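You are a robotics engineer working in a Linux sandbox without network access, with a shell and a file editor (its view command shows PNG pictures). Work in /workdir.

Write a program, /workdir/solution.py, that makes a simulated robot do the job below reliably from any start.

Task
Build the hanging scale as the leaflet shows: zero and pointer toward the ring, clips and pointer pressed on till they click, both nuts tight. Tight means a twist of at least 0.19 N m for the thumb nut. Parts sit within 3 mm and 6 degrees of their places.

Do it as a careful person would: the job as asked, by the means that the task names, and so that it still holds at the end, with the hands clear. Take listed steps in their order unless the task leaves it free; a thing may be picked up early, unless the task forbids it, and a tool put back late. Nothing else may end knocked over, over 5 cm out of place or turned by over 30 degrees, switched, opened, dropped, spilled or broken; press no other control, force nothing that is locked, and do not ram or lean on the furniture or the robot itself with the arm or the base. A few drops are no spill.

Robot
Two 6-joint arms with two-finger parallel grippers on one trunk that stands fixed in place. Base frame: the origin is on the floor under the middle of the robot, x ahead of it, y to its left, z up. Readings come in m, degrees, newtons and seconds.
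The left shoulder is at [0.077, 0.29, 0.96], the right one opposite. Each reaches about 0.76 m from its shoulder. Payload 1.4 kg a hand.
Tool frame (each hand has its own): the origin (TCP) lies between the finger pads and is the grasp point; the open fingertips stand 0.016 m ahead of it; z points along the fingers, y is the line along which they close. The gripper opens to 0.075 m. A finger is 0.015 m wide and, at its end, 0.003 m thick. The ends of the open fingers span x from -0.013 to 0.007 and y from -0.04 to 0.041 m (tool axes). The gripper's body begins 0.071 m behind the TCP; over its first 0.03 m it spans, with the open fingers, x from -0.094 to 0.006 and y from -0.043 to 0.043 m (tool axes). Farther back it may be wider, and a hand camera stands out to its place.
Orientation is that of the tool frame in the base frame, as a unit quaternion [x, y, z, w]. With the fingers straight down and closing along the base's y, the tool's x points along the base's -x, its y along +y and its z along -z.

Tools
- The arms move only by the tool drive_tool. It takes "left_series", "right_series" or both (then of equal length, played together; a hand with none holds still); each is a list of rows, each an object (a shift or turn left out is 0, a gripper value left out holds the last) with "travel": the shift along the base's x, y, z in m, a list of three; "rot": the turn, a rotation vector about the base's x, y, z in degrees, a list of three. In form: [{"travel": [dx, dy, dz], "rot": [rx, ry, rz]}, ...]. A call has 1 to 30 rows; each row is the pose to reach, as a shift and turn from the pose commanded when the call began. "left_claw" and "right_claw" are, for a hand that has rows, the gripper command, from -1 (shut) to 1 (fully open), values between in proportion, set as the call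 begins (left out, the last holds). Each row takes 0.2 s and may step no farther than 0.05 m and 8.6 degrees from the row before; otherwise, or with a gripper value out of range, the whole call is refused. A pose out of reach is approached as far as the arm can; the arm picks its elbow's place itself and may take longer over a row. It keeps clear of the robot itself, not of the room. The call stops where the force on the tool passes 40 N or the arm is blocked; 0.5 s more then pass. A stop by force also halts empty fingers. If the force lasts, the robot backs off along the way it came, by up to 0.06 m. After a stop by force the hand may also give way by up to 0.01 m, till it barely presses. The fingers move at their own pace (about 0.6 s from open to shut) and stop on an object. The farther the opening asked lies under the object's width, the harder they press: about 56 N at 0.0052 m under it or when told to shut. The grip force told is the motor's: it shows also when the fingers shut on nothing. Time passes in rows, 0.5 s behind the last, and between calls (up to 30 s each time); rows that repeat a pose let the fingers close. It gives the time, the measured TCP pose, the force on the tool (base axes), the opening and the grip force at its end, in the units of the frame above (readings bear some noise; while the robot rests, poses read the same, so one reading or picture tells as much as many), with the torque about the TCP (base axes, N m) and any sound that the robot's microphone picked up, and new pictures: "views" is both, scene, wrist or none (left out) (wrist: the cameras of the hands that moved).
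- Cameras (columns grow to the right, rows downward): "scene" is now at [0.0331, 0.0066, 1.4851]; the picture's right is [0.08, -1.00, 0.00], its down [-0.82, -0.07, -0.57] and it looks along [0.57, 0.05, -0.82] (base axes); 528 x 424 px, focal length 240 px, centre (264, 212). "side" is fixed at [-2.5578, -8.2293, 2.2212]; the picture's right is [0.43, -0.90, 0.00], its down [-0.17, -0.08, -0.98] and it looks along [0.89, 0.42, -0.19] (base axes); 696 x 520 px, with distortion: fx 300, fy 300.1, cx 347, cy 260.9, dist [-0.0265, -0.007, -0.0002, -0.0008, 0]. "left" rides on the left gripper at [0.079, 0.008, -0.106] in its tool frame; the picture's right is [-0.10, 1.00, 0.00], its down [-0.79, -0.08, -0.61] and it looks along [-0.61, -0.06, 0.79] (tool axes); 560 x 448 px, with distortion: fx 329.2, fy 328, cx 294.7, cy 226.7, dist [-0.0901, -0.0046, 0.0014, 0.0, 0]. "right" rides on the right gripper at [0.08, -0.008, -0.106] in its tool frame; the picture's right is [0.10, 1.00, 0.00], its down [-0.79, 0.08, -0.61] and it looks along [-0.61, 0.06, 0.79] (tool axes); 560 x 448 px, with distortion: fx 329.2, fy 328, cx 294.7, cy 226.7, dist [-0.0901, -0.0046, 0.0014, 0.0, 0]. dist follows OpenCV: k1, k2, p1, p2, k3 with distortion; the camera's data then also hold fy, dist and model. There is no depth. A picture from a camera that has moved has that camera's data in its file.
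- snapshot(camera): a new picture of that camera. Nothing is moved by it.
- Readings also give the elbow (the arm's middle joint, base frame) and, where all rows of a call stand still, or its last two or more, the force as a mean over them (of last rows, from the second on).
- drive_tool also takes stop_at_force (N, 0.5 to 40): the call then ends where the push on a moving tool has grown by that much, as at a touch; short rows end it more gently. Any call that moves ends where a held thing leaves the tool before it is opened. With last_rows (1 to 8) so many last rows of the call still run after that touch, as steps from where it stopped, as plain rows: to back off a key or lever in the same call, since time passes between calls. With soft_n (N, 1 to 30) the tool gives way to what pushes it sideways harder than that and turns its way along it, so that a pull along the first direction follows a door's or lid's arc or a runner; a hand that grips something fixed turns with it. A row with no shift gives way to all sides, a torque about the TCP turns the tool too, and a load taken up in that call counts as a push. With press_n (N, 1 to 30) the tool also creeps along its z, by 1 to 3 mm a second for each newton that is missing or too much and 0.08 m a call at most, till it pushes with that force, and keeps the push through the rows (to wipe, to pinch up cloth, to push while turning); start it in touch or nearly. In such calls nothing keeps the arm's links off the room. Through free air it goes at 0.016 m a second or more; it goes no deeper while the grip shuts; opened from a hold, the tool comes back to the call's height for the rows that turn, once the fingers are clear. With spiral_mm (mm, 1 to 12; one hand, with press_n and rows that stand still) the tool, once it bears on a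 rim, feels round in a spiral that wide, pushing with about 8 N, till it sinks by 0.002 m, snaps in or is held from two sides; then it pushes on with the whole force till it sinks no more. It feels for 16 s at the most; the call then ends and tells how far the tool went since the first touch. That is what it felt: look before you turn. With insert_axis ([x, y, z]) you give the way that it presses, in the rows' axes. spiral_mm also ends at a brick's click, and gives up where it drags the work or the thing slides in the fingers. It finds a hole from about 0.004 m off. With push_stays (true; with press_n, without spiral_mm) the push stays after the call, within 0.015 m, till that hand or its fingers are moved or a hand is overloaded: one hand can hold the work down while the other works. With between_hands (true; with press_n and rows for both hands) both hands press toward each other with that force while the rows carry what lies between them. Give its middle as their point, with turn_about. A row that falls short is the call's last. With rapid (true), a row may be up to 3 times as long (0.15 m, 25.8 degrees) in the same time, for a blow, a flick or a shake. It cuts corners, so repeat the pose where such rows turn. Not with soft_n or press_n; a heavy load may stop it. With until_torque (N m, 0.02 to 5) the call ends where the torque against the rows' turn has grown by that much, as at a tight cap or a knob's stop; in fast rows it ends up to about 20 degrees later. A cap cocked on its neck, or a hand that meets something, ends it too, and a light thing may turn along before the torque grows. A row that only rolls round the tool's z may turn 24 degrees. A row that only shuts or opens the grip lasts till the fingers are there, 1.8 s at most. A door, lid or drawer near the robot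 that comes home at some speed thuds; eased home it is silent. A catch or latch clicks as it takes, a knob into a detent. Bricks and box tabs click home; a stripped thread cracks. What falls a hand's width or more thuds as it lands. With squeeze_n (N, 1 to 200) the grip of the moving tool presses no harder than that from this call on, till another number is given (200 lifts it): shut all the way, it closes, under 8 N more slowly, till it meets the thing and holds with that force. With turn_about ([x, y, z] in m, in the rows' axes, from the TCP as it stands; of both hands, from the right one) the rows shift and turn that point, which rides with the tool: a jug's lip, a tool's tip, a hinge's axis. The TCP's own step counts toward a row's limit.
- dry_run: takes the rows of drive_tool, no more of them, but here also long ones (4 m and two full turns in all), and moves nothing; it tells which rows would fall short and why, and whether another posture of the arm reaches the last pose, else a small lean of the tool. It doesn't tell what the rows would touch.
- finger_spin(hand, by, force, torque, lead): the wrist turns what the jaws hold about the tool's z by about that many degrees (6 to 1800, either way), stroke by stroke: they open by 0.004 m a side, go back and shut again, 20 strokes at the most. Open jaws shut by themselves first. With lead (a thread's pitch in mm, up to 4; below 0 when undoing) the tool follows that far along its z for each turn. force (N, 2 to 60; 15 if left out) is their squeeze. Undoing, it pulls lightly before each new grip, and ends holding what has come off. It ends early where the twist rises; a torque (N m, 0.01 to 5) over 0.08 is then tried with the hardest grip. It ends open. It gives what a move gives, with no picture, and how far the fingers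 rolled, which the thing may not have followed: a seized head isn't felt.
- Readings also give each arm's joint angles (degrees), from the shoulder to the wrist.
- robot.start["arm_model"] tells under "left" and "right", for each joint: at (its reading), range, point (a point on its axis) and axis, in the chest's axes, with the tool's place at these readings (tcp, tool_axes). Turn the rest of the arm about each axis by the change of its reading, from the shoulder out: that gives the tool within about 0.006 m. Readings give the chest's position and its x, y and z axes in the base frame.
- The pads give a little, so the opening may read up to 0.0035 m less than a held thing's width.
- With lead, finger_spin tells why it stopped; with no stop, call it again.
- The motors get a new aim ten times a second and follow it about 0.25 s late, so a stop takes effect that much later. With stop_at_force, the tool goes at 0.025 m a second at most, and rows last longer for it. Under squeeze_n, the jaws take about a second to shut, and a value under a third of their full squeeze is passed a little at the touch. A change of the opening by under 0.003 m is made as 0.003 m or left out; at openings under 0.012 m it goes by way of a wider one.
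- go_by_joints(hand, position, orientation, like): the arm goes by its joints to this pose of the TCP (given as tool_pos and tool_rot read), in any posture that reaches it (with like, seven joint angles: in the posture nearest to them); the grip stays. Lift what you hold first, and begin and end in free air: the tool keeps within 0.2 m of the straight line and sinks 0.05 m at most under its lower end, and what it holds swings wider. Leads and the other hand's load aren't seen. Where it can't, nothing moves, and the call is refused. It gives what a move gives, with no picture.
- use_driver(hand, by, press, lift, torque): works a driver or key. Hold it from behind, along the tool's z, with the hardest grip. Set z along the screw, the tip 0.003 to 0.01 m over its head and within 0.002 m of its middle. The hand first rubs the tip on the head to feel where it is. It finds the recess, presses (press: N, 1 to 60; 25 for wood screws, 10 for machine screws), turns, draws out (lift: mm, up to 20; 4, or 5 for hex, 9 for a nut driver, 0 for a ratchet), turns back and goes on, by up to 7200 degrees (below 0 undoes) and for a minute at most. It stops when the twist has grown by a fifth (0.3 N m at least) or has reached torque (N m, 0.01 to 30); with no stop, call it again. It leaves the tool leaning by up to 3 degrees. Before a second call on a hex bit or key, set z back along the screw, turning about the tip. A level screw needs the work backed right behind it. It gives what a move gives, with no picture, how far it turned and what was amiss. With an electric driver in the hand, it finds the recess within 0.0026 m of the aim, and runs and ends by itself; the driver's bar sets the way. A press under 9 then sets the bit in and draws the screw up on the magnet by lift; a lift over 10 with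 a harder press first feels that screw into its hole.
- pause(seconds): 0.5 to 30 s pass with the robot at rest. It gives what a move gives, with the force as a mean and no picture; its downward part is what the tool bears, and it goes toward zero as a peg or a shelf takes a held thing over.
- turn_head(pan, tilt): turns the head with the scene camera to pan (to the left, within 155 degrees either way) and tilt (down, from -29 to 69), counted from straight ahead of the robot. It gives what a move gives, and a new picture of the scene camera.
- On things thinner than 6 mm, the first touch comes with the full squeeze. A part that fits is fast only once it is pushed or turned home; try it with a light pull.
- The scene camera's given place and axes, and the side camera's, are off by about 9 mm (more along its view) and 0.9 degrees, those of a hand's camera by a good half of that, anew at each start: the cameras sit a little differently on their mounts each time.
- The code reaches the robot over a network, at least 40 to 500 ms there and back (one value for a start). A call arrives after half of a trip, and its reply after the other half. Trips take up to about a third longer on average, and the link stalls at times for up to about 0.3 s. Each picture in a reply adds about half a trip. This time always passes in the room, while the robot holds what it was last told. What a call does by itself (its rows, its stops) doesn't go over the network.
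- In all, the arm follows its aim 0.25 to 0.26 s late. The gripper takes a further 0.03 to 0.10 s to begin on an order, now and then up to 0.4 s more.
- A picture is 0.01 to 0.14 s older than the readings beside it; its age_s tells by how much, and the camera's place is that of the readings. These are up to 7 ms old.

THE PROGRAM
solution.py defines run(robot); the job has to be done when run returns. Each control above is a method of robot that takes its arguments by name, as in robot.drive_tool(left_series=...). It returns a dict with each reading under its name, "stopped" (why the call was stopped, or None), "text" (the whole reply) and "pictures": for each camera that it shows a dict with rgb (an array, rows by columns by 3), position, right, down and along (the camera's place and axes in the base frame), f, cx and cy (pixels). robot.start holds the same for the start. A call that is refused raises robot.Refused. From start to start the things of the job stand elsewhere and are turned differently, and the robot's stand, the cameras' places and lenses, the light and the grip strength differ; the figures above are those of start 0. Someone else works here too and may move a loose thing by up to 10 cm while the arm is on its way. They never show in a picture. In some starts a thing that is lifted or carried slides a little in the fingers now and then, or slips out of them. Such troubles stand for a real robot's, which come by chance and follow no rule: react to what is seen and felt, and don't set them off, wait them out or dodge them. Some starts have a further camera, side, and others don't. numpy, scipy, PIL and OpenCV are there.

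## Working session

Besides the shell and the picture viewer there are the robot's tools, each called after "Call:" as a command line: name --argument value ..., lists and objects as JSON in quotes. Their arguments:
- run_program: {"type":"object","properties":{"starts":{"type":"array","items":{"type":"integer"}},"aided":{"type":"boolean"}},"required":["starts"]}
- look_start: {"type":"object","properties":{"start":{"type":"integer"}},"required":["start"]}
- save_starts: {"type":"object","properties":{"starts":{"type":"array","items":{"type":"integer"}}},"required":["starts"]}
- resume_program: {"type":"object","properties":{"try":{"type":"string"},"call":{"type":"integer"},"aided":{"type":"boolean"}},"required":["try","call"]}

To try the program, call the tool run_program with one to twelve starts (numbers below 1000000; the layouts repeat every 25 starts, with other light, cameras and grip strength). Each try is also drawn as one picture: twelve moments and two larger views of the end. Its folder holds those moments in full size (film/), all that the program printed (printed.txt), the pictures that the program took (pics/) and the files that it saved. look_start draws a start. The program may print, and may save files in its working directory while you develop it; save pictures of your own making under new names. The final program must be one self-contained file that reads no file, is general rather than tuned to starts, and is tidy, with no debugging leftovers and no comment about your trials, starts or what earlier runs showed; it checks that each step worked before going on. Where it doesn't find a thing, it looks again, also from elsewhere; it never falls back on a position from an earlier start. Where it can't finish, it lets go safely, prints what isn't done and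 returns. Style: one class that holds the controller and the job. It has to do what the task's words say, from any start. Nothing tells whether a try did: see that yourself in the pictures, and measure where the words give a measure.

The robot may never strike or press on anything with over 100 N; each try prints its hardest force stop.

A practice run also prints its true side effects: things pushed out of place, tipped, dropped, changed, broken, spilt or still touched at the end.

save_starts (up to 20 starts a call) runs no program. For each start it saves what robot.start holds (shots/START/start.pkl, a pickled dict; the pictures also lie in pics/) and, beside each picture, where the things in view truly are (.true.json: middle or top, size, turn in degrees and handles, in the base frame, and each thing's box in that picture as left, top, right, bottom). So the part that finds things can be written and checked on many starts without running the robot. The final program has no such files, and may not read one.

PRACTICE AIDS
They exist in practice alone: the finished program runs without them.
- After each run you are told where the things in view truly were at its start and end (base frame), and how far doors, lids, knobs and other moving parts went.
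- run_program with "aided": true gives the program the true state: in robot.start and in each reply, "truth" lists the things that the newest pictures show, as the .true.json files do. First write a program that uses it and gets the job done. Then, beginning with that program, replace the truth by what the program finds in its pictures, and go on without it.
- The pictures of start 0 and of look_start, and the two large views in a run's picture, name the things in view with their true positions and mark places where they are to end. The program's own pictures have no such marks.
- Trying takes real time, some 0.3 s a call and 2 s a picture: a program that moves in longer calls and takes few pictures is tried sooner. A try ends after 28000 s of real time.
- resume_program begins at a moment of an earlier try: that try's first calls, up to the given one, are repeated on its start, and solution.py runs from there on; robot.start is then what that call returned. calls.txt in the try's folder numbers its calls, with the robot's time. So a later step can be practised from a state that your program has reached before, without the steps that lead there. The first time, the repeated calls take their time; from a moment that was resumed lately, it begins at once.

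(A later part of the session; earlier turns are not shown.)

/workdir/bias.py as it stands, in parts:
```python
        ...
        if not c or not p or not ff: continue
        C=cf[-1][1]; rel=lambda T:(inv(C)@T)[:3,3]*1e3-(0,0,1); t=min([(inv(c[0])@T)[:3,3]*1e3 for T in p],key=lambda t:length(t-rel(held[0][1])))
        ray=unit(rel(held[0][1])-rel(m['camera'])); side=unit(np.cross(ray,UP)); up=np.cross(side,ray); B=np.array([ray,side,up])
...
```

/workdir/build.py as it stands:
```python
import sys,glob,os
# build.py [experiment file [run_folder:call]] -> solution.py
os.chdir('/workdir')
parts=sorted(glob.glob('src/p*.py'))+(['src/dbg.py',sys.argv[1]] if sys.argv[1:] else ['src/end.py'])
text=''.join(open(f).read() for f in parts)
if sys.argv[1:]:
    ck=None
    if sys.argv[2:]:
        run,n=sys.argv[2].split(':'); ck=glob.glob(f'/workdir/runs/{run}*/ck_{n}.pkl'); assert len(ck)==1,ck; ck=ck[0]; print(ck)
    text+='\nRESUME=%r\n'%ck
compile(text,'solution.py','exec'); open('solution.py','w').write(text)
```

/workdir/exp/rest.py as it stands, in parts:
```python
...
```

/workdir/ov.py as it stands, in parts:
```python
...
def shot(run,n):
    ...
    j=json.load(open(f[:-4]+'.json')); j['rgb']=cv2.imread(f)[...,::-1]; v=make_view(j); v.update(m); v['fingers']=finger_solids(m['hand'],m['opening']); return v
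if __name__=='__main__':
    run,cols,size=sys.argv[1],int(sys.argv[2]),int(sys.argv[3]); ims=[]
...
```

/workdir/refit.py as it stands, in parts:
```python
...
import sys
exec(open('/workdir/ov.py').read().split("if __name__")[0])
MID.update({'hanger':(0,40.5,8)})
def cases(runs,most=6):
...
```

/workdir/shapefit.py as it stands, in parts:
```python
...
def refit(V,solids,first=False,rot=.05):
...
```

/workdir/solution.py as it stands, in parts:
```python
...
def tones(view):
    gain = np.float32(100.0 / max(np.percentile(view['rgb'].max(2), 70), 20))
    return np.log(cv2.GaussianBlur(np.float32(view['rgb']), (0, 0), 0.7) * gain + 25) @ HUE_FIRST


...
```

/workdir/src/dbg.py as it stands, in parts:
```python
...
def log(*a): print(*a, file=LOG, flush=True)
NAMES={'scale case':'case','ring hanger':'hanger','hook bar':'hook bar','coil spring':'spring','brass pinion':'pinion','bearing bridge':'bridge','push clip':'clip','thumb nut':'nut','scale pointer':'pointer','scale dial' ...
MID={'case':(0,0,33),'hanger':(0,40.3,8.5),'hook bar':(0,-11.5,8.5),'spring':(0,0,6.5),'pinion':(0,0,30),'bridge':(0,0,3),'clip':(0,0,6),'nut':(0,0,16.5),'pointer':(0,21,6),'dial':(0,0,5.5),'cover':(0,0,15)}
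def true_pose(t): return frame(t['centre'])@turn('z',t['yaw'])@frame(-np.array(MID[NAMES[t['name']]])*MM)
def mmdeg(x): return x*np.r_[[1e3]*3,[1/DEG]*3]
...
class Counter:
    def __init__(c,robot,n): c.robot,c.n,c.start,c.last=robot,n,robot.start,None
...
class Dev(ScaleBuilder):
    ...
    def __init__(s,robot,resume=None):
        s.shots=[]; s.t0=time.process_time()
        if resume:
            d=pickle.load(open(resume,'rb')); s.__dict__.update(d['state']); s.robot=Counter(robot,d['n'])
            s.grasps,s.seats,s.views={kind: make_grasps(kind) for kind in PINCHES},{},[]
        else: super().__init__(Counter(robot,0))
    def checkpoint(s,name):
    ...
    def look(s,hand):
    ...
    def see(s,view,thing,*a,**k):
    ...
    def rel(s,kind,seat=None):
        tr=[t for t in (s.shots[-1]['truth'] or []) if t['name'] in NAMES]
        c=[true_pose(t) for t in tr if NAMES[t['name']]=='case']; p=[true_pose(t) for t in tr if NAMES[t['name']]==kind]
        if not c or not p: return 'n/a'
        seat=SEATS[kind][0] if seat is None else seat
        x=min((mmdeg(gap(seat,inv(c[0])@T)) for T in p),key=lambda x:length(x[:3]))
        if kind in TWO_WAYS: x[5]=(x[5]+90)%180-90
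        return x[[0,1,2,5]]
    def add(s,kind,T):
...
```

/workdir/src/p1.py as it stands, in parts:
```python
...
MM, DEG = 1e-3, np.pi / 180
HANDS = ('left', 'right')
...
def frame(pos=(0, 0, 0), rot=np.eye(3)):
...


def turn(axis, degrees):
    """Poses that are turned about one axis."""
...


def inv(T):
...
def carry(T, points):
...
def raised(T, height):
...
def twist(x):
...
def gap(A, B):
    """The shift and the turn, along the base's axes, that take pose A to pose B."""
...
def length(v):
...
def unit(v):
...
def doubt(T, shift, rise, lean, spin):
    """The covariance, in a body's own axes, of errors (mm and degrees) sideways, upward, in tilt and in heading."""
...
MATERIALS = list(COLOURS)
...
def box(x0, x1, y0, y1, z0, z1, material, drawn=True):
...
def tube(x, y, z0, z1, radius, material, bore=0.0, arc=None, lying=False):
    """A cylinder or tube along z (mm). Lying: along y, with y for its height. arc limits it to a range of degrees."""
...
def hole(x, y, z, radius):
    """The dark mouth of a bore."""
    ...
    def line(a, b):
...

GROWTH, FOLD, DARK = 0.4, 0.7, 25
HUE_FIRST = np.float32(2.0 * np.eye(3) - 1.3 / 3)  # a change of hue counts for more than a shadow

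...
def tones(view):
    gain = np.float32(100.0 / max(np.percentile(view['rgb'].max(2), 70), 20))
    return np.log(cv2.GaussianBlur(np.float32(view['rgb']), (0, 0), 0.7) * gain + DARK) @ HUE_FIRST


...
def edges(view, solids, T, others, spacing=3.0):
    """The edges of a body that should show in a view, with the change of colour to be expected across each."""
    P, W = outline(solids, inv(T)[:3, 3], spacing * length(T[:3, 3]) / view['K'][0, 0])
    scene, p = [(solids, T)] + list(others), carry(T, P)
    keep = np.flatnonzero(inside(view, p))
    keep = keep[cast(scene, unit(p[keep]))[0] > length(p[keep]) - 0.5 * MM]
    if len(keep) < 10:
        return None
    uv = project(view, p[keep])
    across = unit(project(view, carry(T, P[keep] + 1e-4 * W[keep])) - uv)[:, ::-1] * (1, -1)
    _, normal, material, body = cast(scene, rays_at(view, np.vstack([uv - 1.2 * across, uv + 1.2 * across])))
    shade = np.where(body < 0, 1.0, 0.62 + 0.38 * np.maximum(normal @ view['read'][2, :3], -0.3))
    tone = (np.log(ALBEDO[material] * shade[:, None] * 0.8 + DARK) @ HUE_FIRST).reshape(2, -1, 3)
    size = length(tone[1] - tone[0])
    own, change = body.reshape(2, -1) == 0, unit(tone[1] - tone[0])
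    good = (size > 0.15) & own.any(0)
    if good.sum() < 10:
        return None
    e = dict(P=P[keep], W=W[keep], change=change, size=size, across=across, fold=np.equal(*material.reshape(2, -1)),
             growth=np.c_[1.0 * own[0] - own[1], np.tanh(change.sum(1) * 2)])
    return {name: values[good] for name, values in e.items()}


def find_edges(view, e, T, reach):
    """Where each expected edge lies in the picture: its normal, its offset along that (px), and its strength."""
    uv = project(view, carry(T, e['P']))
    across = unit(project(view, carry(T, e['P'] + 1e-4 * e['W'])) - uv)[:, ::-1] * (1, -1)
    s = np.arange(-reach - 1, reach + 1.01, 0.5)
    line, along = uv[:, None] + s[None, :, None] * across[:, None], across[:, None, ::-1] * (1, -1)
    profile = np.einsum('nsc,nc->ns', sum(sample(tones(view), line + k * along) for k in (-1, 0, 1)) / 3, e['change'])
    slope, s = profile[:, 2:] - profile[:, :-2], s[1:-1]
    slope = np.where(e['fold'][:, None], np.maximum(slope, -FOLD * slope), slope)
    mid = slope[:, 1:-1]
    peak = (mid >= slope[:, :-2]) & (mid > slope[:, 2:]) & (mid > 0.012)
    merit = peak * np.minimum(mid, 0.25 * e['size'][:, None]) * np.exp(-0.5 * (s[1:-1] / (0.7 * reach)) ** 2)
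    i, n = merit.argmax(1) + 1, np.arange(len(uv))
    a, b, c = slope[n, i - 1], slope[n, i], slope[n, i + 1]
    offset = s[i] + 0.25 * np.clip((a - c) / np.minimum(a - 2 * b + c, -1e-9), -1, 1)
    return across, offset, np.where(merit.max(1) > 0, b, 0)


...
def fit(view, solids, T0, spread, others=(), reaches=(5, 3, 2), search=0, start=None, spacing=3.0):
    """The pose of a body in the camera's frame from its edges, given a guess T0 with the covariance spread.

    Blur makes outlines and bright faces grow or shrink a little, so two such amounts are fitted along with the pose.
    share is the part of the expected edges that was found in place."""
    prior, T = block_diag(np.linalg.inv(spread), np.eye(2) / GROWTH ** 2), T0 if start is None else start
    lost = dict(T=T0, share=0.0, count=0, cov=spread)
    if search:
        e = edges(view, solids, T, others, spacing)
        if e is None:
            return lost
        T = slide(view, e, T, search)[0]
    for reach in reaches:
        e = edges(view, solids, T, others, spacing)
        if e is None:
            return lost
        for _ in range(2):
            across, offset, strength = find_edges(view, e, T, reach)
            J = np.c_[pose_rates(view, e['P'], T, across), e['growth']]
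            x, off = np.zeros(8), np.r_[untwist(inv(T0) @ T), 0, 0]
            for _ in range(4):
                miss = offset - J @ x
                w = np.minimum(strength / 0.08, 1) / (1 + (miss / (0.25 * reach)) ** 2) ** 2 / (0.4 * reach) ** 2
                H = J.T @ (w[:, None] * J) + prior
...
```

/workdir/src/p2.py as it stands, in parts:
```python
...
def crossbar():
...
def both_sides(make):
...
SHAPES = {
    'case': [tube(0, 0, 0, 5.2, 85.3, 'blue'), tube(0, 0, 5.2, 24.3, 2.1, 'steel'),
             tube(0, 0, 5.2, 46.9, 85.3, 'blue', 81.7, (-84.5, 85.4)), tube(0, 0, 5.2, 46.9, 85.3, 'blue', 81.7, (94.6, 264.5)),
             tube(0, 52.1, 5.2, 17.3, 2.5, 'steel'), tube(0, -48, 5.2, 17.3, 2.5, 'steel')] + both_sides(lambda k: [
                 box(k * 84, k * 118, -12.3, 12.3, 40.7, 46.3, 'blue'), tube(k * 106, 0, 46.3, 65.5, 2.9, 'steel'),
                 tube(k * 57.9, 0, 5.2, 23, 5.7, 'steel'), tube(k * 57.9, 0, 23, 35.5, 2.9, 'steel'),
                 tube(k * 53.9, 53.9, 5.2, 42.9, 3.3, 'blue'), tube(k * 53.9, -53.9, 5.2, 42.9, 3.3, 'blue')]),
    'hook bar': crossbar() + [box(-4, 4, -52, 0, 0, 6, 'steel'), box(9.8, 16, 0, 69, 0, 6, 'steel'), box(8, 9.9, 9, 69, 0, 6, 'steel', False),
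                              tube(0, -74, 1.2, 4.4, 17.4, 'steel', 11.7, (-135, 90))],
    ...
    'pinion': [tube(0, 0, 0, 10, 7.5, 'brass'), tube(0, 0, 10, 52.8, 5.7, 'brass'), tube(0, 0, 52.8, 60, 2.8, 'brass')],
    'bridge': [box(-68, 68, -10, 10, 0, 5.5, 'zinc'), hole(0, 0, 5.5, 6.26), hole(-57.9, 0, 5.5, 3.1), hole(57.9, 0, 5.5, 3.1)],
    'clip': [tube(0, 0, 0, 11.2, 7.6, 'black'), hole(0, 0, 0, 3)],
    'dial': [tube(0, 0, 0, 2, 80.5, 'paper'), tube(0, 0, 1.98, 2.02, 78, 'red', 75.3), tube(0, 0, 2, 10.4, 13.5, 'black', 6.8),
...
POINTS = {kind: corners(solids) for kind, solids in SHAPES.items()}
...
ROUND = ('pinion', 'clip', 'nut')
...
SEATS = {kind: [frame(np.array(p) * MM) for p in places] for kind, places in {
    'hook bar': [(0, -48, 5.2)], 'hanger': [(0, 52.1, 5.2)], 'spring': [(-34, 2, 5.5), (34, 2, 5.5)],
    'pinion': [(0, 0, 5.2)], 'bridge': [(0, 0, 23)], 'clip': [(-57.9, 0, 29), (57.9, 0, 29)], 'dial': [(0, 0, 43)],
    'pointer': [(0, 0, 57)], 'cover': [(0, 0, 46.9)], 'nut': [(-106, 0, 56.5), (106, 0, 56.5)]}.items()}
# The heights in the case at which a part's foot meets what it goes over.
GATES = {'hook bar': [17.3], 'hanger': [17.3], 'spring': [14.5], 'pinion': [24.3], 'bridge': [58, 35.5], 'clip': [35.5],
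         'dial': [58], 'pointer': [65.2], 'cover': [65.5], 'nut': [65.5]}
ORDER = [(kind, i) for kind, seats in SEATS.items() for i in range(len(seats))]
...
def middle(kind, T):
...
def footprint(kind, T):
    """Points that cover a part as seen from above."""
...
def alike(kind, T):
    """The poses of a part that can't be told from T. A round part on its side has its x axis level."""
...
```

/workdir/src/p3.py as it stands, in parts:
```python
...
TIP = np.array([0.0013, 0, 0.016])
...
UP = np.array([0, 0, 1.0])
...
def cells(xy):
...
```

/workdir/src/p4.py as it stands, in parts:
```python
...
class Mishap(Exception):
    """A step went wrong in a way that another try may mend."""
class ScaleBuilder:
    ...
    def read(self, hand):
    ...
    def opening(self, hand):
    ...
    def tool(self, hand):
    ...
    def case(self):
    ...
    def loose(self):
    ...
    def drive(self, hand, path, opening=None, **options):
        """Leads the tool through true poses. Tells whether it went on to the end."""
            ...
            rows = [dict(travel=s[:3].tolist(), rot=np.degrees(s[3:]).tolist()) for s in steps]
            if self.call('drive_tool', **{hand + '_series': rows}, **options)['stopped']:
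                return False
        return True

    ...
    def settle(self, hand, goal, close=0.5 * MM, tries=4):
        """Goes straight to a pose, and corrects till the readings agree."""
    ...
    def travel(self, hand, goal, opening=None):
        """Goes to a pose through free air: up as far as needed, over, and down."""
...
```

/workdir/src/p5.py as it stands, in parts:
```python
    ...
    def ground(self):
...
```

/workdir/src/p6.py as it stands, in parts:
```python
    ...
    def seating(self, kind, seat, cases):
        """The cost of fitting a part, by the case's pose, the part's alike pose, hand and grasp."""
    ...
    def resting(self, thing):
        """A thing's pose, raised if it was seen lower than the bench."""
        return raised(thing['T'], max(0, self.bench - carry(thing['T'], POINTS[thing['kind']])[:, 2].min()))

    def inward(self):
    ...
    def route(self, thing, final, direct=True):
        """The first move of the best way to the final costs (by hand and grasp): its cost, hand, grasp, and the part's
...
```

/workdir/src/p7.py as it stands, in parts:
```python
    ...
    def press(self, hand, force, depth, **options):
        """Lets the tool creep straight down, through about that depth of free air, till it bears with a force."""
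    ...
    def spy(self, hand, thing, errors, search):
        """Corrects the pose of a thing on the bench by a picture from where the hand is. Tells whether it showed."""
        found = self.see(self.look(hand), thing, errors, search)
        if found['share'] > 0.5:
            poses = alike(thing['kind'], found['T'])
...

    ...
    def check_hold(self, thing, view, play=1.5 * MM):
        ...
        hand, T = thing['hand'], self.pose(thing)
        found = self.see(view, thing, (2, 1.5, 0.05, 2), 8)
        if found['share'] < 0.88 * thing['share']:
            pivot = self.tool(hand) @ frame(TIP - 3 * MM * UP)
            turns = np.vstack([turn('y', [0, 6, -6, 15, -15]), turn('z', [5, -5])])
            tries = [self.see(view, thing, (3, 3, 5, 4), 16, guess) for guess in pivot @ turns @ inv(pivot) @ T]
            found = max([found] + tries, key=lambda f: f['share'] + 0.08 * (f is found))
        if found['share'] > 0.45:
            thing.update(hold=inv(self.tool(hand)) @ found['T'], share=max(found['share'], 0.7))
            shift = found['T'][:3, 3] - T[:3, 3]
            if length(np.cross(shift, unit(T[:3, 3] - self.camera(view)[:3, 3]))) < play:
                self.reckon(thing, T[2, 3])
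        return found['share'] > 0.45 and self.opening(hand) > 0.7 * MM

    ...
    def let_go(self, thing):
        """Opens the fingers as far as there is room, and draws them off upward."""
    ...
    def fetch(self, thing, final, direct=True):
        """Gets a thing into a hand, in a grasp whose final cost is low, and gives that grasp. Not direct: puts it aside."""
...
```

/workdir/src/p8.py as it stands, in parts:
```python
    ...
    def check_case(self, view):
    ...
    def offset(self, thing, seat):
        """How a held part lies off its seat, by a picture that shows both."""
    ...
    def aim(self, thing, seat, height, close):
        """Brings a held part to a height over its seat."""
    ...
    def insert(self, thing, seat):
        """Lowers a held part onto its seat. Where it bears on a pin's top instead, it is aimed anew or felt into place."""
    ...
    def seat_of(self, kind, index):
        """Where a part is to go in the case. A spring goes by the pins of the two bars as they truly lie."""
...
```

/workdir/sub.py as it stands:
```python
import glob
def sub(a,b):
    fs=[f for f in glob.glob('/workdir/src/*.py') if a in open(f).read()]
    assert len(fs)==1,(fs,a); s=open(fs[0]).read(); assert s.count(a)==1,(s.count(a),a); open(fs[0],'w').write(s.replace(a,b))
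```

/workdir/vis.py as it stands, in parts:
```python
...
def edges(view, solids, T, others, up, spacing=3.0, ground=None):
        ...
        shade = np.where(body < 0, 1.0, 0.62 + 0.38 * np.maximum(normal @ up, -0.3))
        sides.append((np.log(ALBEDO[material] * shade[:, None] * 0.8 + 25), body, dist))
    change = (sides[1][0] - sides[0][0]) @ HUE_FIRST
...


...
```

```bash
cd /workdir && python - <<'E'
from sub import sub
import re
f=[f for f in('src/p1.py','src/p2.py') if "'case': [tube(0, 0, 0, 5.2" in open(f).read()][0]
s=open(f).read(); a=s.index("    'case': [tube(0, 0, 0, 5.2"); b=s.index("    'hook bar': crossbar()")
s=s[:a]+"""    'case': [tube(0, 0, 0, 4.1, 85.3, 'blue'), tube(0, 0, 4.1, 23.2, 2.1, 'steel'),
             tube(0, 0, 4.1, 45.8, 85.3, 'blue', 81.7, (-84.5, 85.4)), tube(0, 0, 4.1, 45.8, 85.3, 'blue', 81.7, (94.6, 264.5)),
             tube(0, 52, 4.1, 16.2, 2.5, 'steel'), tube(0, -48, 4.1, 16.2, 2.5, 'steel')] + both_sides(lambda k: [
                 box(k * 84, k * 118, -12.3, 12.3, 39.6, 45.2, 'blue'), tube(k * 106, 0, 45.2, 64.4, 2.9, 'steel'),
                 tube(k * 58, 0, 4.1, 22, 5.7, 'steel'), tube(k * 58, 0, 22, 34.4, 2.9, 'steel'),
                 tube(k * 53.9, 53.9, 4.1, 41.8, 3.3, 'blue'), tube(k * 53.9, -53.9, 4.1, 41.8, 3.3, 'blue')]),
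"""+s[b:]
open(f,'w').write(s)
sub("hole(-57.9, 0, 5.5, 3.1), hole(57.9, 0, 5.5, 3.1)","hole(-58, 0, 5.5, 3.1), hole(58, 0, 5.5, 3.1)")
sub("""    'hook bar': [(0, -48, 5.2)], 'hanger': [(0, 52.1, 5.2)], 'spring': [(-34, 2, 5.5), (34, 2, 5.5)],
    'pinion': [(0, 0, 5.2)], 'bridge': [(0, 0, 23)], 'clip': [(-57.9, 0, 29), (57.9, 0, 29)], 'dial': [(0, 0, 43)],
    'pointer': [(0, 0, 57)], 'cover': [(0, 0, 46.9)], 'nut': [(-106, 0, 56.5), (106, 0, 56.5)]}.items()}""",
"""    'hook bar': [(0, -48, 4)], 'hanger': [(0, 52, 4)], 'spring': [(-34, 2, 6), (34, 2, 6)],
    'pinion': [(0, 0, 4)], 'bridge': [(0, 0, 22)], 'clip': [(-58, 0, 28), (58, 0, 28)], 'dial': [(0, 0, 42)],
    'pointer': [(0, 0, 56)], 'cover': [(0, 0, 46)], 'nut': [(-106, 0, 55.5), (106, 0, 55.5)]}.items()}""")
sub("""GATES = {'hook bar': [17.3], 'hanger': [17.3], 'spring': [14.5], 'pinion': [24.3], 'bridge': [58, 35.5], 'clip': [35.5],
         'dial': [58], 'pointer': [65.2], 'cover': [65.5], 'nut': [65.5]}""",
"""GATES = {'hook bar': [17.5], 'hanger': [17.5], 'spring': [15], 'pinion': [24], 'bridge': [57, 35.5], 'clip': [35.5],
         'dial': [57], 'pointer': [64], 'cover': [65.5], 'nut': [65.5]}""")
sub("GROWTH, FOLD, DARK = 0.4, 0.7, 25\n","")
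sub("* gain + DARK)","* gain + 25)"); sub("* 0.8 + DARK)","* 0.8 + 25)"); sub("-FOLD * slope","-0.7 * slope"); sub("GROWTH ** 2","0.4 ** 2")
sub("tube(0, 0, 0, 11.2, 7.6, 'black')","tube(0, 0, 0, 11.6, 7.8, 'black')")
# hold check
sub("""        found = self.see(view, thing, (2, 1.5, 0.05, 2), 8)
        if found['share'] < 0.88 * thing['share']:
            pivot = self.tool(hand) @ frame(TIP - 3 * MM * UP)
            turns = np.vstack([turn('y', [0, 6, -6, 15, -15]), turn('z', [5, -5])])
            tries = [self.see(view, thing, (3, 3, 5, 4), 16, guess) for guess in pivot @ turns @ inv(pivot) @ T]
            found = max([found] + tries, key=lambda f: f['share'] + 0.08 * (f is found))
        if found['share'] > 0.45:
            thing.update(hold=inv(self.tool(hand)) @ found['T'], share=max(found['share'], 0.7))
""","""        found = self.see(view, thing, (2, 1.5, 1 if thing['kind'] in ('dial', 'cover') else 0.05, 2), 8)
        if found['share'] < 0.8 * thing['share'] and thing['kind'] != 'clip':
            pivot = self.tool(hand) @ frame(TIP - 3 * MM * UP)
            turns = np.vstack([turn('y', [0, 6, -6, 15, -15]), turn('z', [5, -5])])
            tries = [self.see(view, thing, (3, 3, 5, 4), 16, guess) for guess in pivot @ turns @ inv(pivot) @ T]
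            found = max([found] + tries, key=lambda f: f['share'] + 0.1 * (f is found))
        if found['share'] > 0.35:
            thing.update(hold=inv(self.tool(hand)) @ found['T'], share=max(found['share'], 0.6))
""")
sub("return found['share'] > 0.45 and self.opening(hand) > 0.7 * MM","return found['share'] > 0.35 and self.opening(hand) > 0.7 * MM")
sub("""        found = self.see(self.look(hand), thing, errors, search)
""","""        if thing['kind'] in ROUND:
            thing['T'], errors = self.resting(thing), (errors[0], 0.3, 0.3, errors[3])
        found = self.see(self.look(hand), thing, errors, search)
""")
sub("""        \"\"\"A thing's pose, raised if it was seen lower than the bench.\"\"\"
        return raised(thing['T'], max(0, self.bench - carry(thing['T'], POINTS[thing['kind']])[:, 2].min()))
""","""        \"\"\"A thing's pose, raised if it was seen lower than the bench. A round part is laid exactly on what is under it.\"\"\"
        kind, T = thing['kind'], thing['T']
        if kind not in ROUND:
            return raised(T, max(0, self.bench - carry(T, POINTS[kind])[:, 2].min()))
        axis, centre = unit(T[:3, 2] * ((0, 0, 1) if abs(T[2, 2]) > 0.7 else (1, 1, 0))), middle(kind, T)
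        T = frame(centre) @ twist(np.r_[0, 0, 0, np.cross(T[:3, 2], axis)]) @ frame(-centre) @ T
        floor = np.median(self.ground()[cells(footprint(kind, T))])
        sunk = floor - carry(T, POINTS[kind])[:, 2].min()
        return raised(T, sunk) if sunk > -7 * MM else thing['T']
""")
s=open('src/dbg.py').read()
s+='''def _settle(s,hand,goal,*a,**k):
    n=s.robot.n; ScaleBuilder.settle(s,hand,goal,*a,**k)
    if s.tag=='insert' and s.loud: log('  settle',s.robot.n-n,mmdeg(gap(goal,s.tool(hand)))[:3]@s.case['T'][:3,:3])
Dev.settle=_settle; Dev.loud=False
'''
s=s.replace("            s.grasps,s.seats,s.views=","""            if 'v2' not in d['state']:
                s.bench+=.0011; s.case['T']=raised(s.case['T'],.0011)
                for t in s.things:
                    if t['seat'] is not None: t['seat']=raised(t['seat'],-.0011)
            s.v2=1
            s.grasps,s.seats,s.views=""").replace("        else: super().__init__(Counter(robot,0))","        else: super().__init__(Counter(robot,0)); s.v2=1")
s=s.replace("return x[[0,1,2,5]]","x[5]*=kind not in ROUND; return np.r_[x[[0,1,2,5]],[t['tilt'] for t in sorted(tr,key=lambda t:-t['centre'][2]) if NAMES[t['name']]==kind][0]]").replace("'hanger':(0,40.3,8.5)","'hanger':(0,40.5,8)")
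open('src/dbg.py','w').write(s)
E
sed -i 's/-(0,0,1); t=min/; t=min/' bias.py
cat > exp/clip.py <<'E'
def experiment(s):
    s.loud=True
    for index in (0,1):
        kind='clip'; final = s.seating(kind, index, s.case['T'][None])[0]
        thing = min((t for t in s.loose() if t['kind'] == kind), key=lambda t: s.route(t, final.min(0))[0])
        grasp = s.fetch(thing, final.min(0)); hand = thing['hand']; s.tag='insert'
        seat = alike(kind, s.seat_of(kind, index))[final[:, HANDS.index(hand), grasp].argmin()]
        s.checkpoint('holding clip')
        top=.054-seat[2,3]; gate=.0075
        s.travel(hand, raised(s.case['T'] @ seat, top) @ inv(thing['hold'])); s.aim(thing, seat, top, 1.5 * MM)
        s.settle(hand, raised(s.case['T'] @ seat, gate + 4 * MM) @ inv(thing['hold']), MM, 2)
        s.aim(thing, seat, gate + 4 * MM, 0.6 * MM)
        for f in (4,10,18,28,3):
            s.press(hand,f,.012); s.offset(thing,seat)
        s.let_go(thing); view=s.look(hand); s.check_case(view)
        found = s.see(view, thing, (1.5, 1.5, 0.05, 2), 6, s.case['T'] @ seat); thing['seat'] = inv(s.case['T']) @ found['T']
        log('SEATED', kind, mmdeg(gap(seat, thing['seat'])), 'true', s.rel(kind, seat)); s.checkpoint('clip')
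E
python build.py exp/clip.py 025:438
```

```text
/workdir/runs/025_start0/ck_438.pkl
```

Call:
resume_program --try "runs/025_start0" --call 438 --aided true

```text
start 0: the program ran to its end; ended at 883 s after 27 calls; force stops 0; side effects: scale clip0 is still touched; picture: runs/026_start0/film.png
truly, at the start (base frame, m): ring hanger middle [0.416, -0.203, 0.748], turned 169.0 degrees; hook bar middle [0.584, -0.107, 0.748], turned -85.0 degrees; coil spring middle [0.441, 0.048, 0.746], turned -1.0 degrees; coil spring middle [0.728, 0.085, 0.746], turned 120.0 degrees; brass pinion middle [0.47, 0.295, 0.778], turned -90.0 degrees; bearing bridge middle [0.456, 0.444, 0.76], turned -92.0 degrees; scale dial middle [0.685, -0.309, 0.745], turned 174.0 degrees; glazed cover middle [0.717, 0.446, 0.755], turned 55.0 degrees; scale pointer middle [0.468, -0.356, 0.746], turned -115.0 degrees; push clip middle [0.358, 0.332, 0.746], turned -82.0 degrees; thumb nut middle [0.372, 0.186, 0.753], turned 129.0 degrees; push clip middle [0.47, 0.582, 0.746], turned -164.0 degrees; thumb nut middle [0.392, 0.029, 0.753], turned 124.0 degrees; scale case middle [0.575, 0.1, 0.791], turned -90.0 degrees
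truly, at the end (base frame, m): ring hanger middle [0.415, -0.004, 0.752], turned -165.0 degrees; hook bar middle [0.374, 0.145, 0.752], turned -165.0 degrees; coil spring middle [0.423, 0.093, 0.753], turned 16.0 degrees; coil spring middle [0.358, 0.076, 0.753], turned -164.0 degrees; brass pinion middle [0.39, 0.086, 0.774], turned -134.0 degrees; bearing bridge middle [0.39, 0.086, 0.765], turned -165.0 degrees; scale dial middle [0.685, -0.309, 0.745], turned 174.0 degrees; glazed cover middle [0.717, 0.446, 0.755], turned 55.0 degrees; scale pointer middle [0.468, -0.356, 0.746], turned -115.0 degrees; push clip middle [0.446, 0.1, 0.784], turned -111.0 degrees; thumb nut middle [0.378, -0.101, 0.753], turned 0.0 degrees; thumb nut middle [0.453, -0.11, 0.756], turned -74.0 degrees; scale case middle [0.39, 0.086, 0.773], turned -165.0 degrees
ERR Mishap('the clip has slipped')
10 views, clock 882 calls 465 cpu 2 MB 143
```

```bash
cd /workdir && python lg.py 026 | sed 's/drive_tool //g' | cut -c1-1900
```

```text
== 026_start0

<route 0.0 left 24 tilt 0 from [356.3 332.1 740.8] h0.0 t0.0 to None cpu 0.0
<route 1.5 left 24 tilt 0 from [465.4 583.5 740.8] h-135.1 t0.0 to None cpu 0.0
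<route 0.0 left 24 tilt 0 from [356.3 332.1 740.8] h0.0 t0.0 to None cpu 0.0
> take clip [call 438]; lower left -0.6 Fz 2.6; grip w 14.7;< take True
CHECKPOINT holding clip 447 t=859; offset #449 [-0.9 -1.7 28.9 0.3 0.4 -0.4] true [2 -0.5 28 -0 0 ]; settle 1 [-0.1 -0.6 -0.7]; offset #451 [-0.4 -2.1 25 0.2 0.2 -0.3] true [2 -0.5 24 -0 0 ]; settle 1 [-0.4 0.2 -0.4]; offset #453 [-0.6 2.1 25.3 0.3 0.4 -0.3] true [1.8 2.6 25 -0 0 ]; settle 2 [-0.4 -0.3 0.1]; offset #456 [0.9 -0.2 25.6 0.2 0.1 -0.3] true [3.2 0.2 25 -0 0 ]; settle 2 [0.3 0.3 -0.3]; offset #459 [1.9 1.1 12.6 0.3 0.2 -0.1] true [2.5 1.4 11 -0 0 ]; settle 3 [-0.3 -0 -0.7]; offset #463 [-0.9 -1.5 10.4 0.1 0 -0.2] true [0.3 1 9 -0 0 ]; settle 1 [-0.3 0.1 0.1]
Traceback (most recent call last):; File "solution.py", line 1705, in run; File "solution.py", line 1745, in experiment; File "solution.py", line 1577, in aim; File "solution.py", line 1568, in offset
<run_path>.Mishap: the clip has slipped
```

```bash
cd /workdir && grep "see" runs/026_start0/log.txt | sed 's/  */ /g'; python ed.py 026 4 340 447:clip:40 449:clip:40 451:clip:40 453:clip:40 456:clip:40 459:clip:40 463:clip:40 465:clip:40
```

```text
 see #441 l clip 0.68 41 [ 0.8 1.3 -0. 0. -0. 0. ]
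 see #443 l clip 0.65 38 [-0.2 0.6 -0. 0. 0. -0. ]
 see #447 l clip 0.45 19 [ 0.7 0.4 -0.5 0. 0. -0. ]
 see #449 l clip 0.36 14 [ 1.3 0. -0.5 0. 0. 0. ]
 see #449 l case 0.56 1059 [ 1.7 -0.4 -0.7 0.2 0.1 0.3]
 see #451 l clip 0.37 13 [-0.2 -0. -0.2 -0. -0. 0. ]
 see #451 l case 0.55 1043 [-0.2 -1.3 0.1 0. -0.1 -0.2]
 see #453 l clip 0.45 18 [ 0.4 -1.4 0.2 0. 0. 0. ]
 see #453 l case 0.56 1081 [-0.4 0.1 0.3 0. 0.1 0. ]
 see #456 l clip 0.41 16 [-0.1 0.7 -0.3 0. -0. 0. ]
 see #456 l case 0.56 1086 [ 1.2 1.1 0.3 -0. -0.1 0.1]
 see #459 l clip 0.49 20 [-1.6 -0.6 0.5 0. -0. 0. ]
 see #459 l case 0.53 1018 [-0.2 0.5 -0.9 0. 0.1 0. ]
 see #459 l case 0.53 1017 [-0.2 0.5 -0.9 0. 0.1 0. ]
 see #463 l clip 0.37 14 [ 0.3 1.2 -0.5 0. 0. -0. ]
 see #463 l case 0.52 981 [ 0.3 -0. 0.4 -0. -0. 0. ]
 see #463 l case 0.53 985 [ 0.3 -0. 0.4 -0. -0. 0. ]
 see #465 l clip 0.27 10 [ 0.3 -0.3 -0.2 0. -0. 0. ]
```

View /workdir/v/a.png

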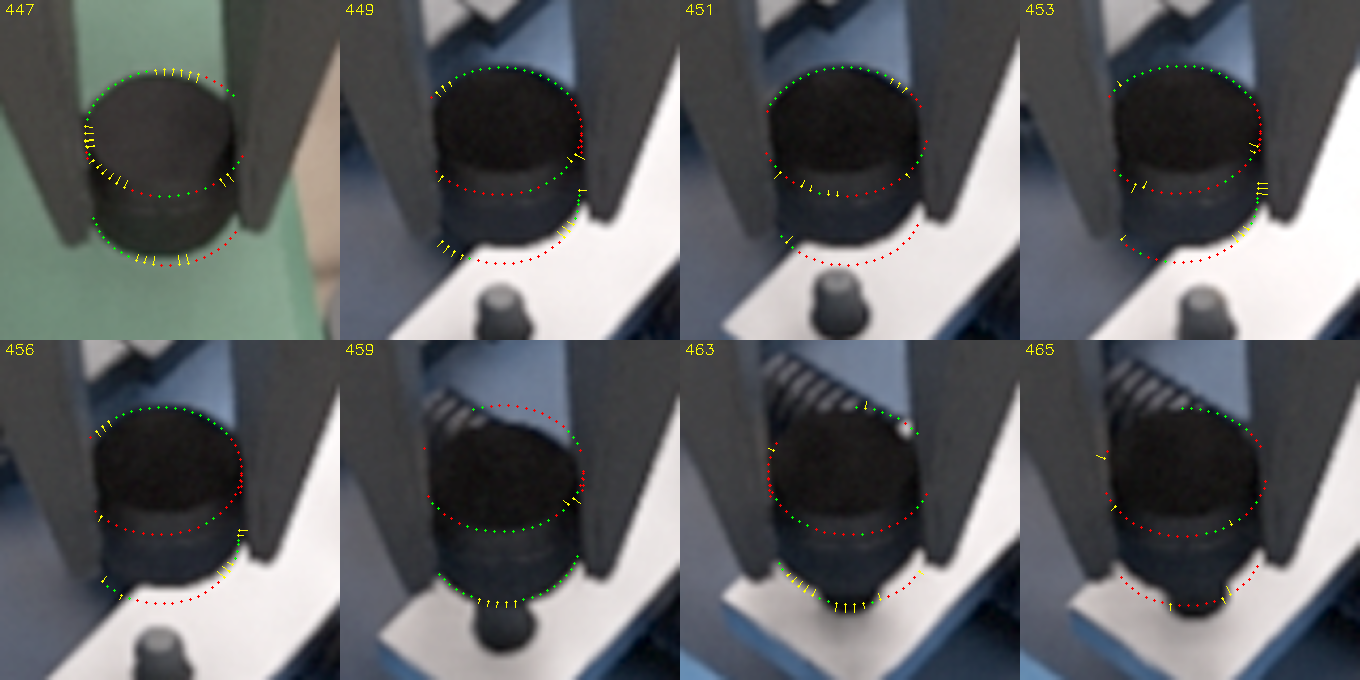

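```bash
cd /workdir && python - <<'E'
from sub import sub
sub("""    good = (size > 0.15) & own.any(0)
""","""    fold = np.equal(*material.reshape(2, -1))
    good = (size > 0.15) & own.any(0) & ~(fold & (material[:len(fold)] == MATERIALS.index('black')))
""")
sub("fold=np.equal(*material.reshape(2, -1)),","fold=fold,")
E
cat > dims.py <<'E'
# dims.py: coordinate search of a part's dimensions on stored shots
exec(open('/workdir/ov.py').read().split("if __name__")[0])
def load(kind,spec):
    out=[]
    for run,ns in spec:
        for n in ns:
            v=shot(run,n); Ci=inv(v['camera']); ff=[f for f in v['fits'] if f[0]==kind]; T=ff[0][1]
            me=min([i for i,p in enumerate(v['poses']) if p[0]==kind],key=lambda i:length(v['poses'][i][1][:3,3]-T[:3,3]))
            cf=[f for f in v['fits'] if f[0]=='case']; C0=[P for k,P,_,_ in v['poses'] if k=='case'][0]; D=cf[-1][1]@inv(C0) if cf else np.eye(4)
            v['others']=[(v['fingers'],inv(v['mount']))]+[(SHAPES[k],Ci@(D@P if k=='case' or se else P)) for i,(k,P,h,se) in enumerate(v['poses']) if i!=me]
            v['T']=T; out.append(v)
    return out
def search(views,make,p,steps,err=(2,.7,.05,2),rounds=3):
    def score(ps):
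        tot=np.zeros(len(ps))
        for v in views:
            for j,q in enumerate(ps):
                S=make(*q); f=fit(v,S,inv(v['camera'])@v['T'],doubt(v['T'],*err),v['others'],(4,3,2),spacing=2.)
                e=edges(v,S,f['T'],v['others'],2.); _,o,g=find_edges(v,e,f['T'],3); tot[j]+=np.mean(np.where(g>.025,np.exp(-o**2/.72),0))
        return tot/len(views)
    p=np.array(p,float); steps=np.array(steps,float)
    for r in range(rounds):
        for i in range(len(p)):
            if steps[i]:
                ps=[p+np.eye(len(p))[i]*steps[i]*k for k in(-2,-1,0,1,2)]; sc=score(ps); p=ps[sc.argmax()]
        print(p,round(sc.max(),3)); steps*=.6
    return p
E
python - <<'E'
exec(open('/workdir/dims.py').read())
V=load('clip',[('026',[441,443,447,449,453,456,459])])
search(V,lambda r1,h1,r2,h2,r0,h0:[tube(0,0,h0,h1,r1,'black'),tube(0,0,h1,h2,r2,'black'),tube(0,0,0,h0,r0,'black')],(7.6,9,6.8,11.4,7.2,1),(.2,.7,.3,.3,.3,0))
E
```

```text
[ 7.8  9.7  6.5 11.7  7.2  1. ] 0.714
[ 7.8  9.7  6.5 11.7  7.2  1. ] 0.714
[ 7.8 10.   6.5 11.8  7.2  1. ] 0.72
```

```bash
cd /workdir && python - <<'E'
from sub import sub
sub("[tube(0, 0, 0, 11.6, 7.8, 'black'), hole(0, 0, 0, 3)]","[tube(0, 0, 1, 10, 7.8, 'black'), tube(0, 0, 10, 11.8, 6.5, 'black'), tube(0, 0, 0, 1, 7.2, 'black'), hole(0, 0, 0, 3)]")
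sub("""        found = self.see(view, thing, (2, 1.5, 1 if thing['kind'] in ('dial', 'cover') else 0.05, 2), 8)
""","""        lean = 1 if thing['kind'] in ('dial', 'cover') else 0.05
        found = self.see(view, thing, (0.3, 0.3, lean, 0.5))
        if found['share'] < 0.95 * thing['share']:
            found = max(found, self.see(view, thing, (2, 1.5, lean, 2), 8), key=lambda f: f['share'] + 0.06 * (f is found))
""")
sub("share=0.85)","share=1.0)")
E
python build.py exp/clip.py 025:438
```

```text
/workdir/runs/025_start0/ck_438.pkl
```

Call:
resume_program --try "runs/025_start0" --call 438 --aided true

```text
start 0: the program ran to its end; ended at 968 s after 69 calls; force stops 0; side effects: none; picture: runs/027_start0/film.png
truly, at the start (base frame, m): ring hanger middle [0.416, -0.203, 0.748], turned 169.0 degrees; hook bar middle [0.584, -0.107, 0.748], turned -85.0 degrees; coil spring middle [0.441, 0.048, 0.746], turned -1.0 degrees; coil spring middle [0.728, 0.085, 0.746], turned 120.0 degrees; brass pinion middle [0.47, 0.295, 0.778], turned -90.0 degrees; bearing bridge middle [0.456, 0.444, 0.76], turned -92.0 degrees; scale dial middle [0.685, -0.309, 0.745], turned 174.0 degrees; glazed cover middle [0.717, 0.446, 0.755], turned 55.0 degrees; scale pointer middle [0.468, -0.356, 0.746], turned -115.0 degrees; push clip middle [0.358, 0.332, 0.746], turned -82.0 degrees; thumb nut middle [0.372, 0.186, 0.753], turned 129.0 degrees; push clip middle [0.47, 0.582, 0.746], turned -164.0 degrees; thumb nut middle [0.392, 0.029, 0.753], turned 124.0 degrees; scale case middle [0.575, 0.1, 0.791], turned -90.0 degrees
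truly, at the end (base frame, m): ring hanger middle [0.415, -0.004, 0.752], turned -165.0 degrees; hook bar middle [0.375, 0.145, 0.752], turned -165.0 degrees; coil spring middle [0.423, 0.093, 0.753], turned 16.0 degrees; coil spring middle [0.358, 0.076, 0.753], turned -164.0 degrees; brass pinion middle [0.39, 0.086, 0.774], turned -134.0 degrees; bearing bridge middle [0.39, 0.086, 0.765], turned -165.0 degrees; scale dial middle [0.685, -0.309, 0.745], turned 174.0 degrees; glazed cover middle [0.717, 0.446, 0.755], turned 55.0 degrees; scale pointer middle [0.468, -0.356, 0.746], turned -115.0 degrees; push clip middle [0.437, 0.094, 0.776], turned -93.0 degrees; thumb nut middle [0.378, -0.101, 0.753], turned 0.0 degrees; push clip middle [0.334, 0.071, 0.774], turned 14.0 degrees; thumb nut middle [0.453, -0.11, 0.756], turned -74.0 degrees; scale case middle [0.39, 0.086, 0.773], turned -165.0 degrees
26 views, clock 968 calls 507 cpu 7 MB 146
```

```bash
cd /workdir && python lg.py 027 | sed 's/drive_tool //g; s/; settle [^;]*//g' | cut -c1-1900
```

```text
== 027_start0

<route 0.0 left 24 tilt 0 from [356.3 332.1 740.8] h0.0 t0.0 to None cpu 0.0
<route 1.5 left 24 tilt 0 from [465.4 583.5 740.8] h-135.1 t0.0 to None cpu 0.0
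<route 0.0 left 24 tilt 0 from [356.3 332.1 740.8] h0.0 t0.0 to None cpu 0.0
> take clip [call 438]; lower left -1.3 Fz 3.2; grip w 14.7;< take True
CHECKPOINT holding clip 447 t=859; offset #449 [0.2 -1.8 29.6 0.5 0.3 -0.4] true [1.7 -1.5 28 -0 0 ]; offset #452 [-0.6 -0.5 25 0.4 0.3 -0.4] true [0 0 24 -0 0]; offset #454 [-0.7 -0.3 12.4 0.3 0.1 0.3] true [0.3 1 10 -0 0 ]; offset #458 [0.3 -0.1 10.9 0.2 0 0.3] true [1.3 0.7 9 -0 0 ]; call 459 {'press_n': 4} l [443.9 100.1 793.1] F [-2 1.2 6.3] w 14.7 56.0 ; offset #460 [1.1 -0.7 9.7 0.1 0.1 0.5] true [2.2 0.5 8 -0 0 ]; call 461 {'press_n': 10} l [444.5 101.7 792.4] F [0.9 -1.1 11.5] w 14.7 56.3 ; offset #462 [0.9 -0.7 9.9 -0.4 0.9 0.3] true [2.2 0.5 8 -0 1 ]; call 463 {'press_n': 18} l [444.4 102.2 790.9] F [-5.9 1.2 20.7] w 14.7 56.1 ; offset #464 [0.9 -0.6 9.8 -0.8 1.1 0.2] true [2.2 0.5 8 -0 1 ]; call 465 {'press_n': 28} l [443.5 103 788.7] F [-5.5 -0.8 27.8] w 14.7 56.0 ; offset #466 [0.9 -0.6 9.3 -1 1.4 0.3] true [2.2 0.5 8 -0 2 ]; call 467 {'press_n': 3} l [445.2 101.9 793.2] F [-3.4 1.2 5.5] w 14.7 56.3 ; offset #468 [0.8 -0.7 9.7 -0.7 1 0.5] true [2.2 0.5 8 -0 1 ]; grip w 32.8
SEATED clip [0.2 0.4 0.1 -0 0 -0 ] true [11.5 4.2 2 -0 86 ]
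CHECKPOINT clip 471 t=900
<route 1.5 left 24 tilt 0 from [465.4 583.5 740.8] h-135.1 t0.0 to None cpu 0.0
<route 1.5 left 24 tilt 0 from [465.4 583.5 740.8] h-135.1 t0.0 to None cpu 0.0
> take clip [call 471]; lower left 0.3 Fz 2.2; grip w 14.7;< take True
CHECKPOINT holding clip 483 t=923; offset #486 [-3.4 3.3 29.5 0.2 0.6 0.1] true [-3.8 5.2 29 -0 1 ]; offset #489 [-0.6 0.1 24.6 0 0.3 0 ] true [-0.7 1.2 24 -0 0 ]; offset #492 [1 -0.4 12.1 0.1 0 -0.2] true [1.2 0.7 11 -0 0 ]; offset #494 [0.7 0 11.4 0 0.1 -0.1] true [0.2 1 10 -0 0 ]; call 495 {'press_n': 4} l [332.8 71.9 788.3] F [-0.7 0 6.9] w 14.7 56.5 ; offset #496 [0.6 -0.6 2.4 -0.1 -0.1 -0.2] true [0.2 1 1 -0 86 ]; call 497 {'press_n': 10} l [332.7 72.5 787.7] F [1.5 -1.4 11.6] w 14.7 55.9 ; offset #498 [1.1 -1.2 2.6 -0.2 -0.1 -0.1] true [-0 -0 1 -0 86]; call 499 {'press_n': 18} l [332.3 72.6 785.4] F [0.4 -1 19.6] w 14.7 56.1 heard: snap; offset #500 [0.6 -0.9 1.1 -0.3 -0.1 -0.2] true [-1 0.3 0 -0 86 ]; call 501 {'press_n': 28} l [330.3 74.2 783.7] F [-0.7 0.2 28.4] w 14.7 55.7 ; offset #502 [0.7 -0.8 1.3 -0.4 -0.2 -0.2] true [-1 0.3 0 -0 86 ]; call 503 {'press_n': 3} l [332.9 72.5 787.1] F [0 -1 6.9] w 14.7 56.0 ; offset #504 [0.7 -0.9 1.3 -0.2 -0.2 -0 ] true [-0 -0 0 -0 86]; grip w 25.7
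SEATED clip [0.6 0.1 -0.3 -0 0 0 ] true [-0 -0 0 -0 86]
CHECKPOINT clip 507 t=968
```

```bash
cd /workdir && python - <<'E'
from sub import sub
sub("""        self.now = getattr(self.robot, name)(**arguments)
        return self.now
""","""        self.now = getattr(self.robot, name)(**arguments)
        self.heard += ''.join(line for line in self.now['text'].splitlines() if line.startswith('heard'))
        return self.now
""")
sub("self.robot, self.now = robot, robot.start","self.robot, self.now, self.heard = robot, robot.start, ''")
sub("            s.v2=1\n","            s.v2=1; s.heard=''\n")
sub("""        self.drive(hand, [self.tool(hand)] * min(6 + int(depth / 0.003), 20), press_n=force, insert_axis=[0, 0, -1], **options)
""","""        self.drive(hand, [self.tool(hand)] * (5 + int(depth / 0.0016)), press_n=force, insert_axis=[0, 0, -1], **options)
""")
sub("        for i in range(0, len(goals), 20):\n            steps = gap(self.read(hand), goals[i:i + 20])","        for i in range(0, len(goals), 30):\n            steps = gap(self.read(hand), goals[i:i + 30])")
sub("[self.tool(hand)] * (5 + int(depth / 0.0016))","[self.tool(hand)] * min(5 + int(depth / 0.0016), 30)")
sub("""        self.insert(thing, seat)
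        if kind in ('clip', 'pointer'):
            self.press(hand, 26, 0.02)
        self.let_go(thing)""","""        self.heard = ''
        self.insert(thing, seat)
        if kind in ('clip', 'pointer'):
            self.snap(thing)
        self.let_go(thing)""")
sub("""    def seat_of(self, kind, index):""","""    def snap(self, thing):
        \"\"\"Presses a part home till it is heard to click.\"\"\"
        for force in (14, 22, 30, 30):
            if 'snap' in self.heard or 'click' in self.heard:
                break
            self.press(thing['hand'], force, 0.01)
        self.press(thing['hand'], 3, 0.005)
        if 'snap' not in self.heard and 'click' not in self.heard:
            raise Mishap(f"the {thing['kind']} does not click")

    def seat_of(self, kind, index):""")
sub("log('SEATED', kind, mmdeg(","log('SEATED', kind, round(found['share'], 2), mmdeg(")
sub("[t['tilt'] for t in sorted(tr,key=lambda t:-t['centre'][2]) if NAMES[t['name']]==kind][0]]","min([t for t in tr if NAMES[t['name']]==kind],key=lambda t:length((inv(c[0])@true_pose(t))[:3,3]-seat[:3,3]))['tilt']]")
E
sed -i 's/^STOP=11/STOP=11/' exp/rest.py; python - <<'E'
exec(open('/workdir/off.py').read()); print(ORDER)
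E
python build.py exp/rest.py 025:438
```

```text
[('hook bar', 0), ('hanger', 0), ('spring', 0), ('spring', 1), ('pinion', 0), ('bridge', 0), ('clip', 0), ('clip', 1), ('dial', 0), ('pointer', 0), ('cover', 0), ('nut', 0), ('nut', 1)]
/workdir/runs/025_start0/ck_438.pkl
```

Call:
resume_program --try "runs/025_start0" --call 438 --aided true

```text
start 0: the program ran to its end; ended at 1561 s after 295 calls; force stops 0; side effects: scale cover is still touched; picture: runs/028_start0/film.png
truly, at the start (base frame, m): ring hanger middle [0.416, -0.203, 0.748], turned 169.0 degrees; hook bar middle [0.584, -0.107, 0.748], turned -85.0 degrees; coil spring middle [0.441, 0.048, 0.746], turned -1.0 degrees; coil spring middle [0.728, 0.085, 0.746], turned 120.0 degrees; brass pinion middle [0.47, 0.295, 0.778], turned -90.0 degrees; bearing bridge middle [0.456, 0.444, 0.76], turned -92.0 degrees; scale dial middle [0.685, -0.309, 0.745], turned 174.0 degrees; glazed cover middle [0.717, 0.446, 0.755], turned 55.0 degrees; scale pointer middle [0.468, -0.356, 0.746], turned -115.0 degrees; push clip middle [0.358, 0.332, 0.746], turned -82.0 degrees; thumb nut middle [0.372, 0.186, 0.753], turned 129.0 degrees; push clip middle [0.47, 0.582, 0.746], turned -164.0 degrees; thumb nut middle [0.392, 0.029, 0.753], turned 124.0 degrees; scale case middle [0.575, 0.1, 0.791], turned -90.0 degrees
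truly, at the end (base frame, m): ring hanger middle [0.415, -0.003, 0.752], turned -165.0 degrees; hook bar middle [0.374, 0.145, 0.752], turned -165.0 degrees; scale dial middle [0.39, 0.088, 0.787], turned -171.0 degrees; glazed cover middle [0.385, 0.097, 0.832], turned 16.0 degrees; scale pointer middle [0.396, 0.067, 0.804], turned -165.0 degrees; thumb nut middle [0.378, -0.101, 0.753], turned 0.0 degrees; thumb nut middle [0.453, -0.11, 0.756], turned -74.0 degrees; scale case middle [0.39, 0.086, 0.773], turned -165.0 degrees
ERR Mishap('the case has moved')
102 views, clock 1560 calls 733 cpu 49 MB 195
```

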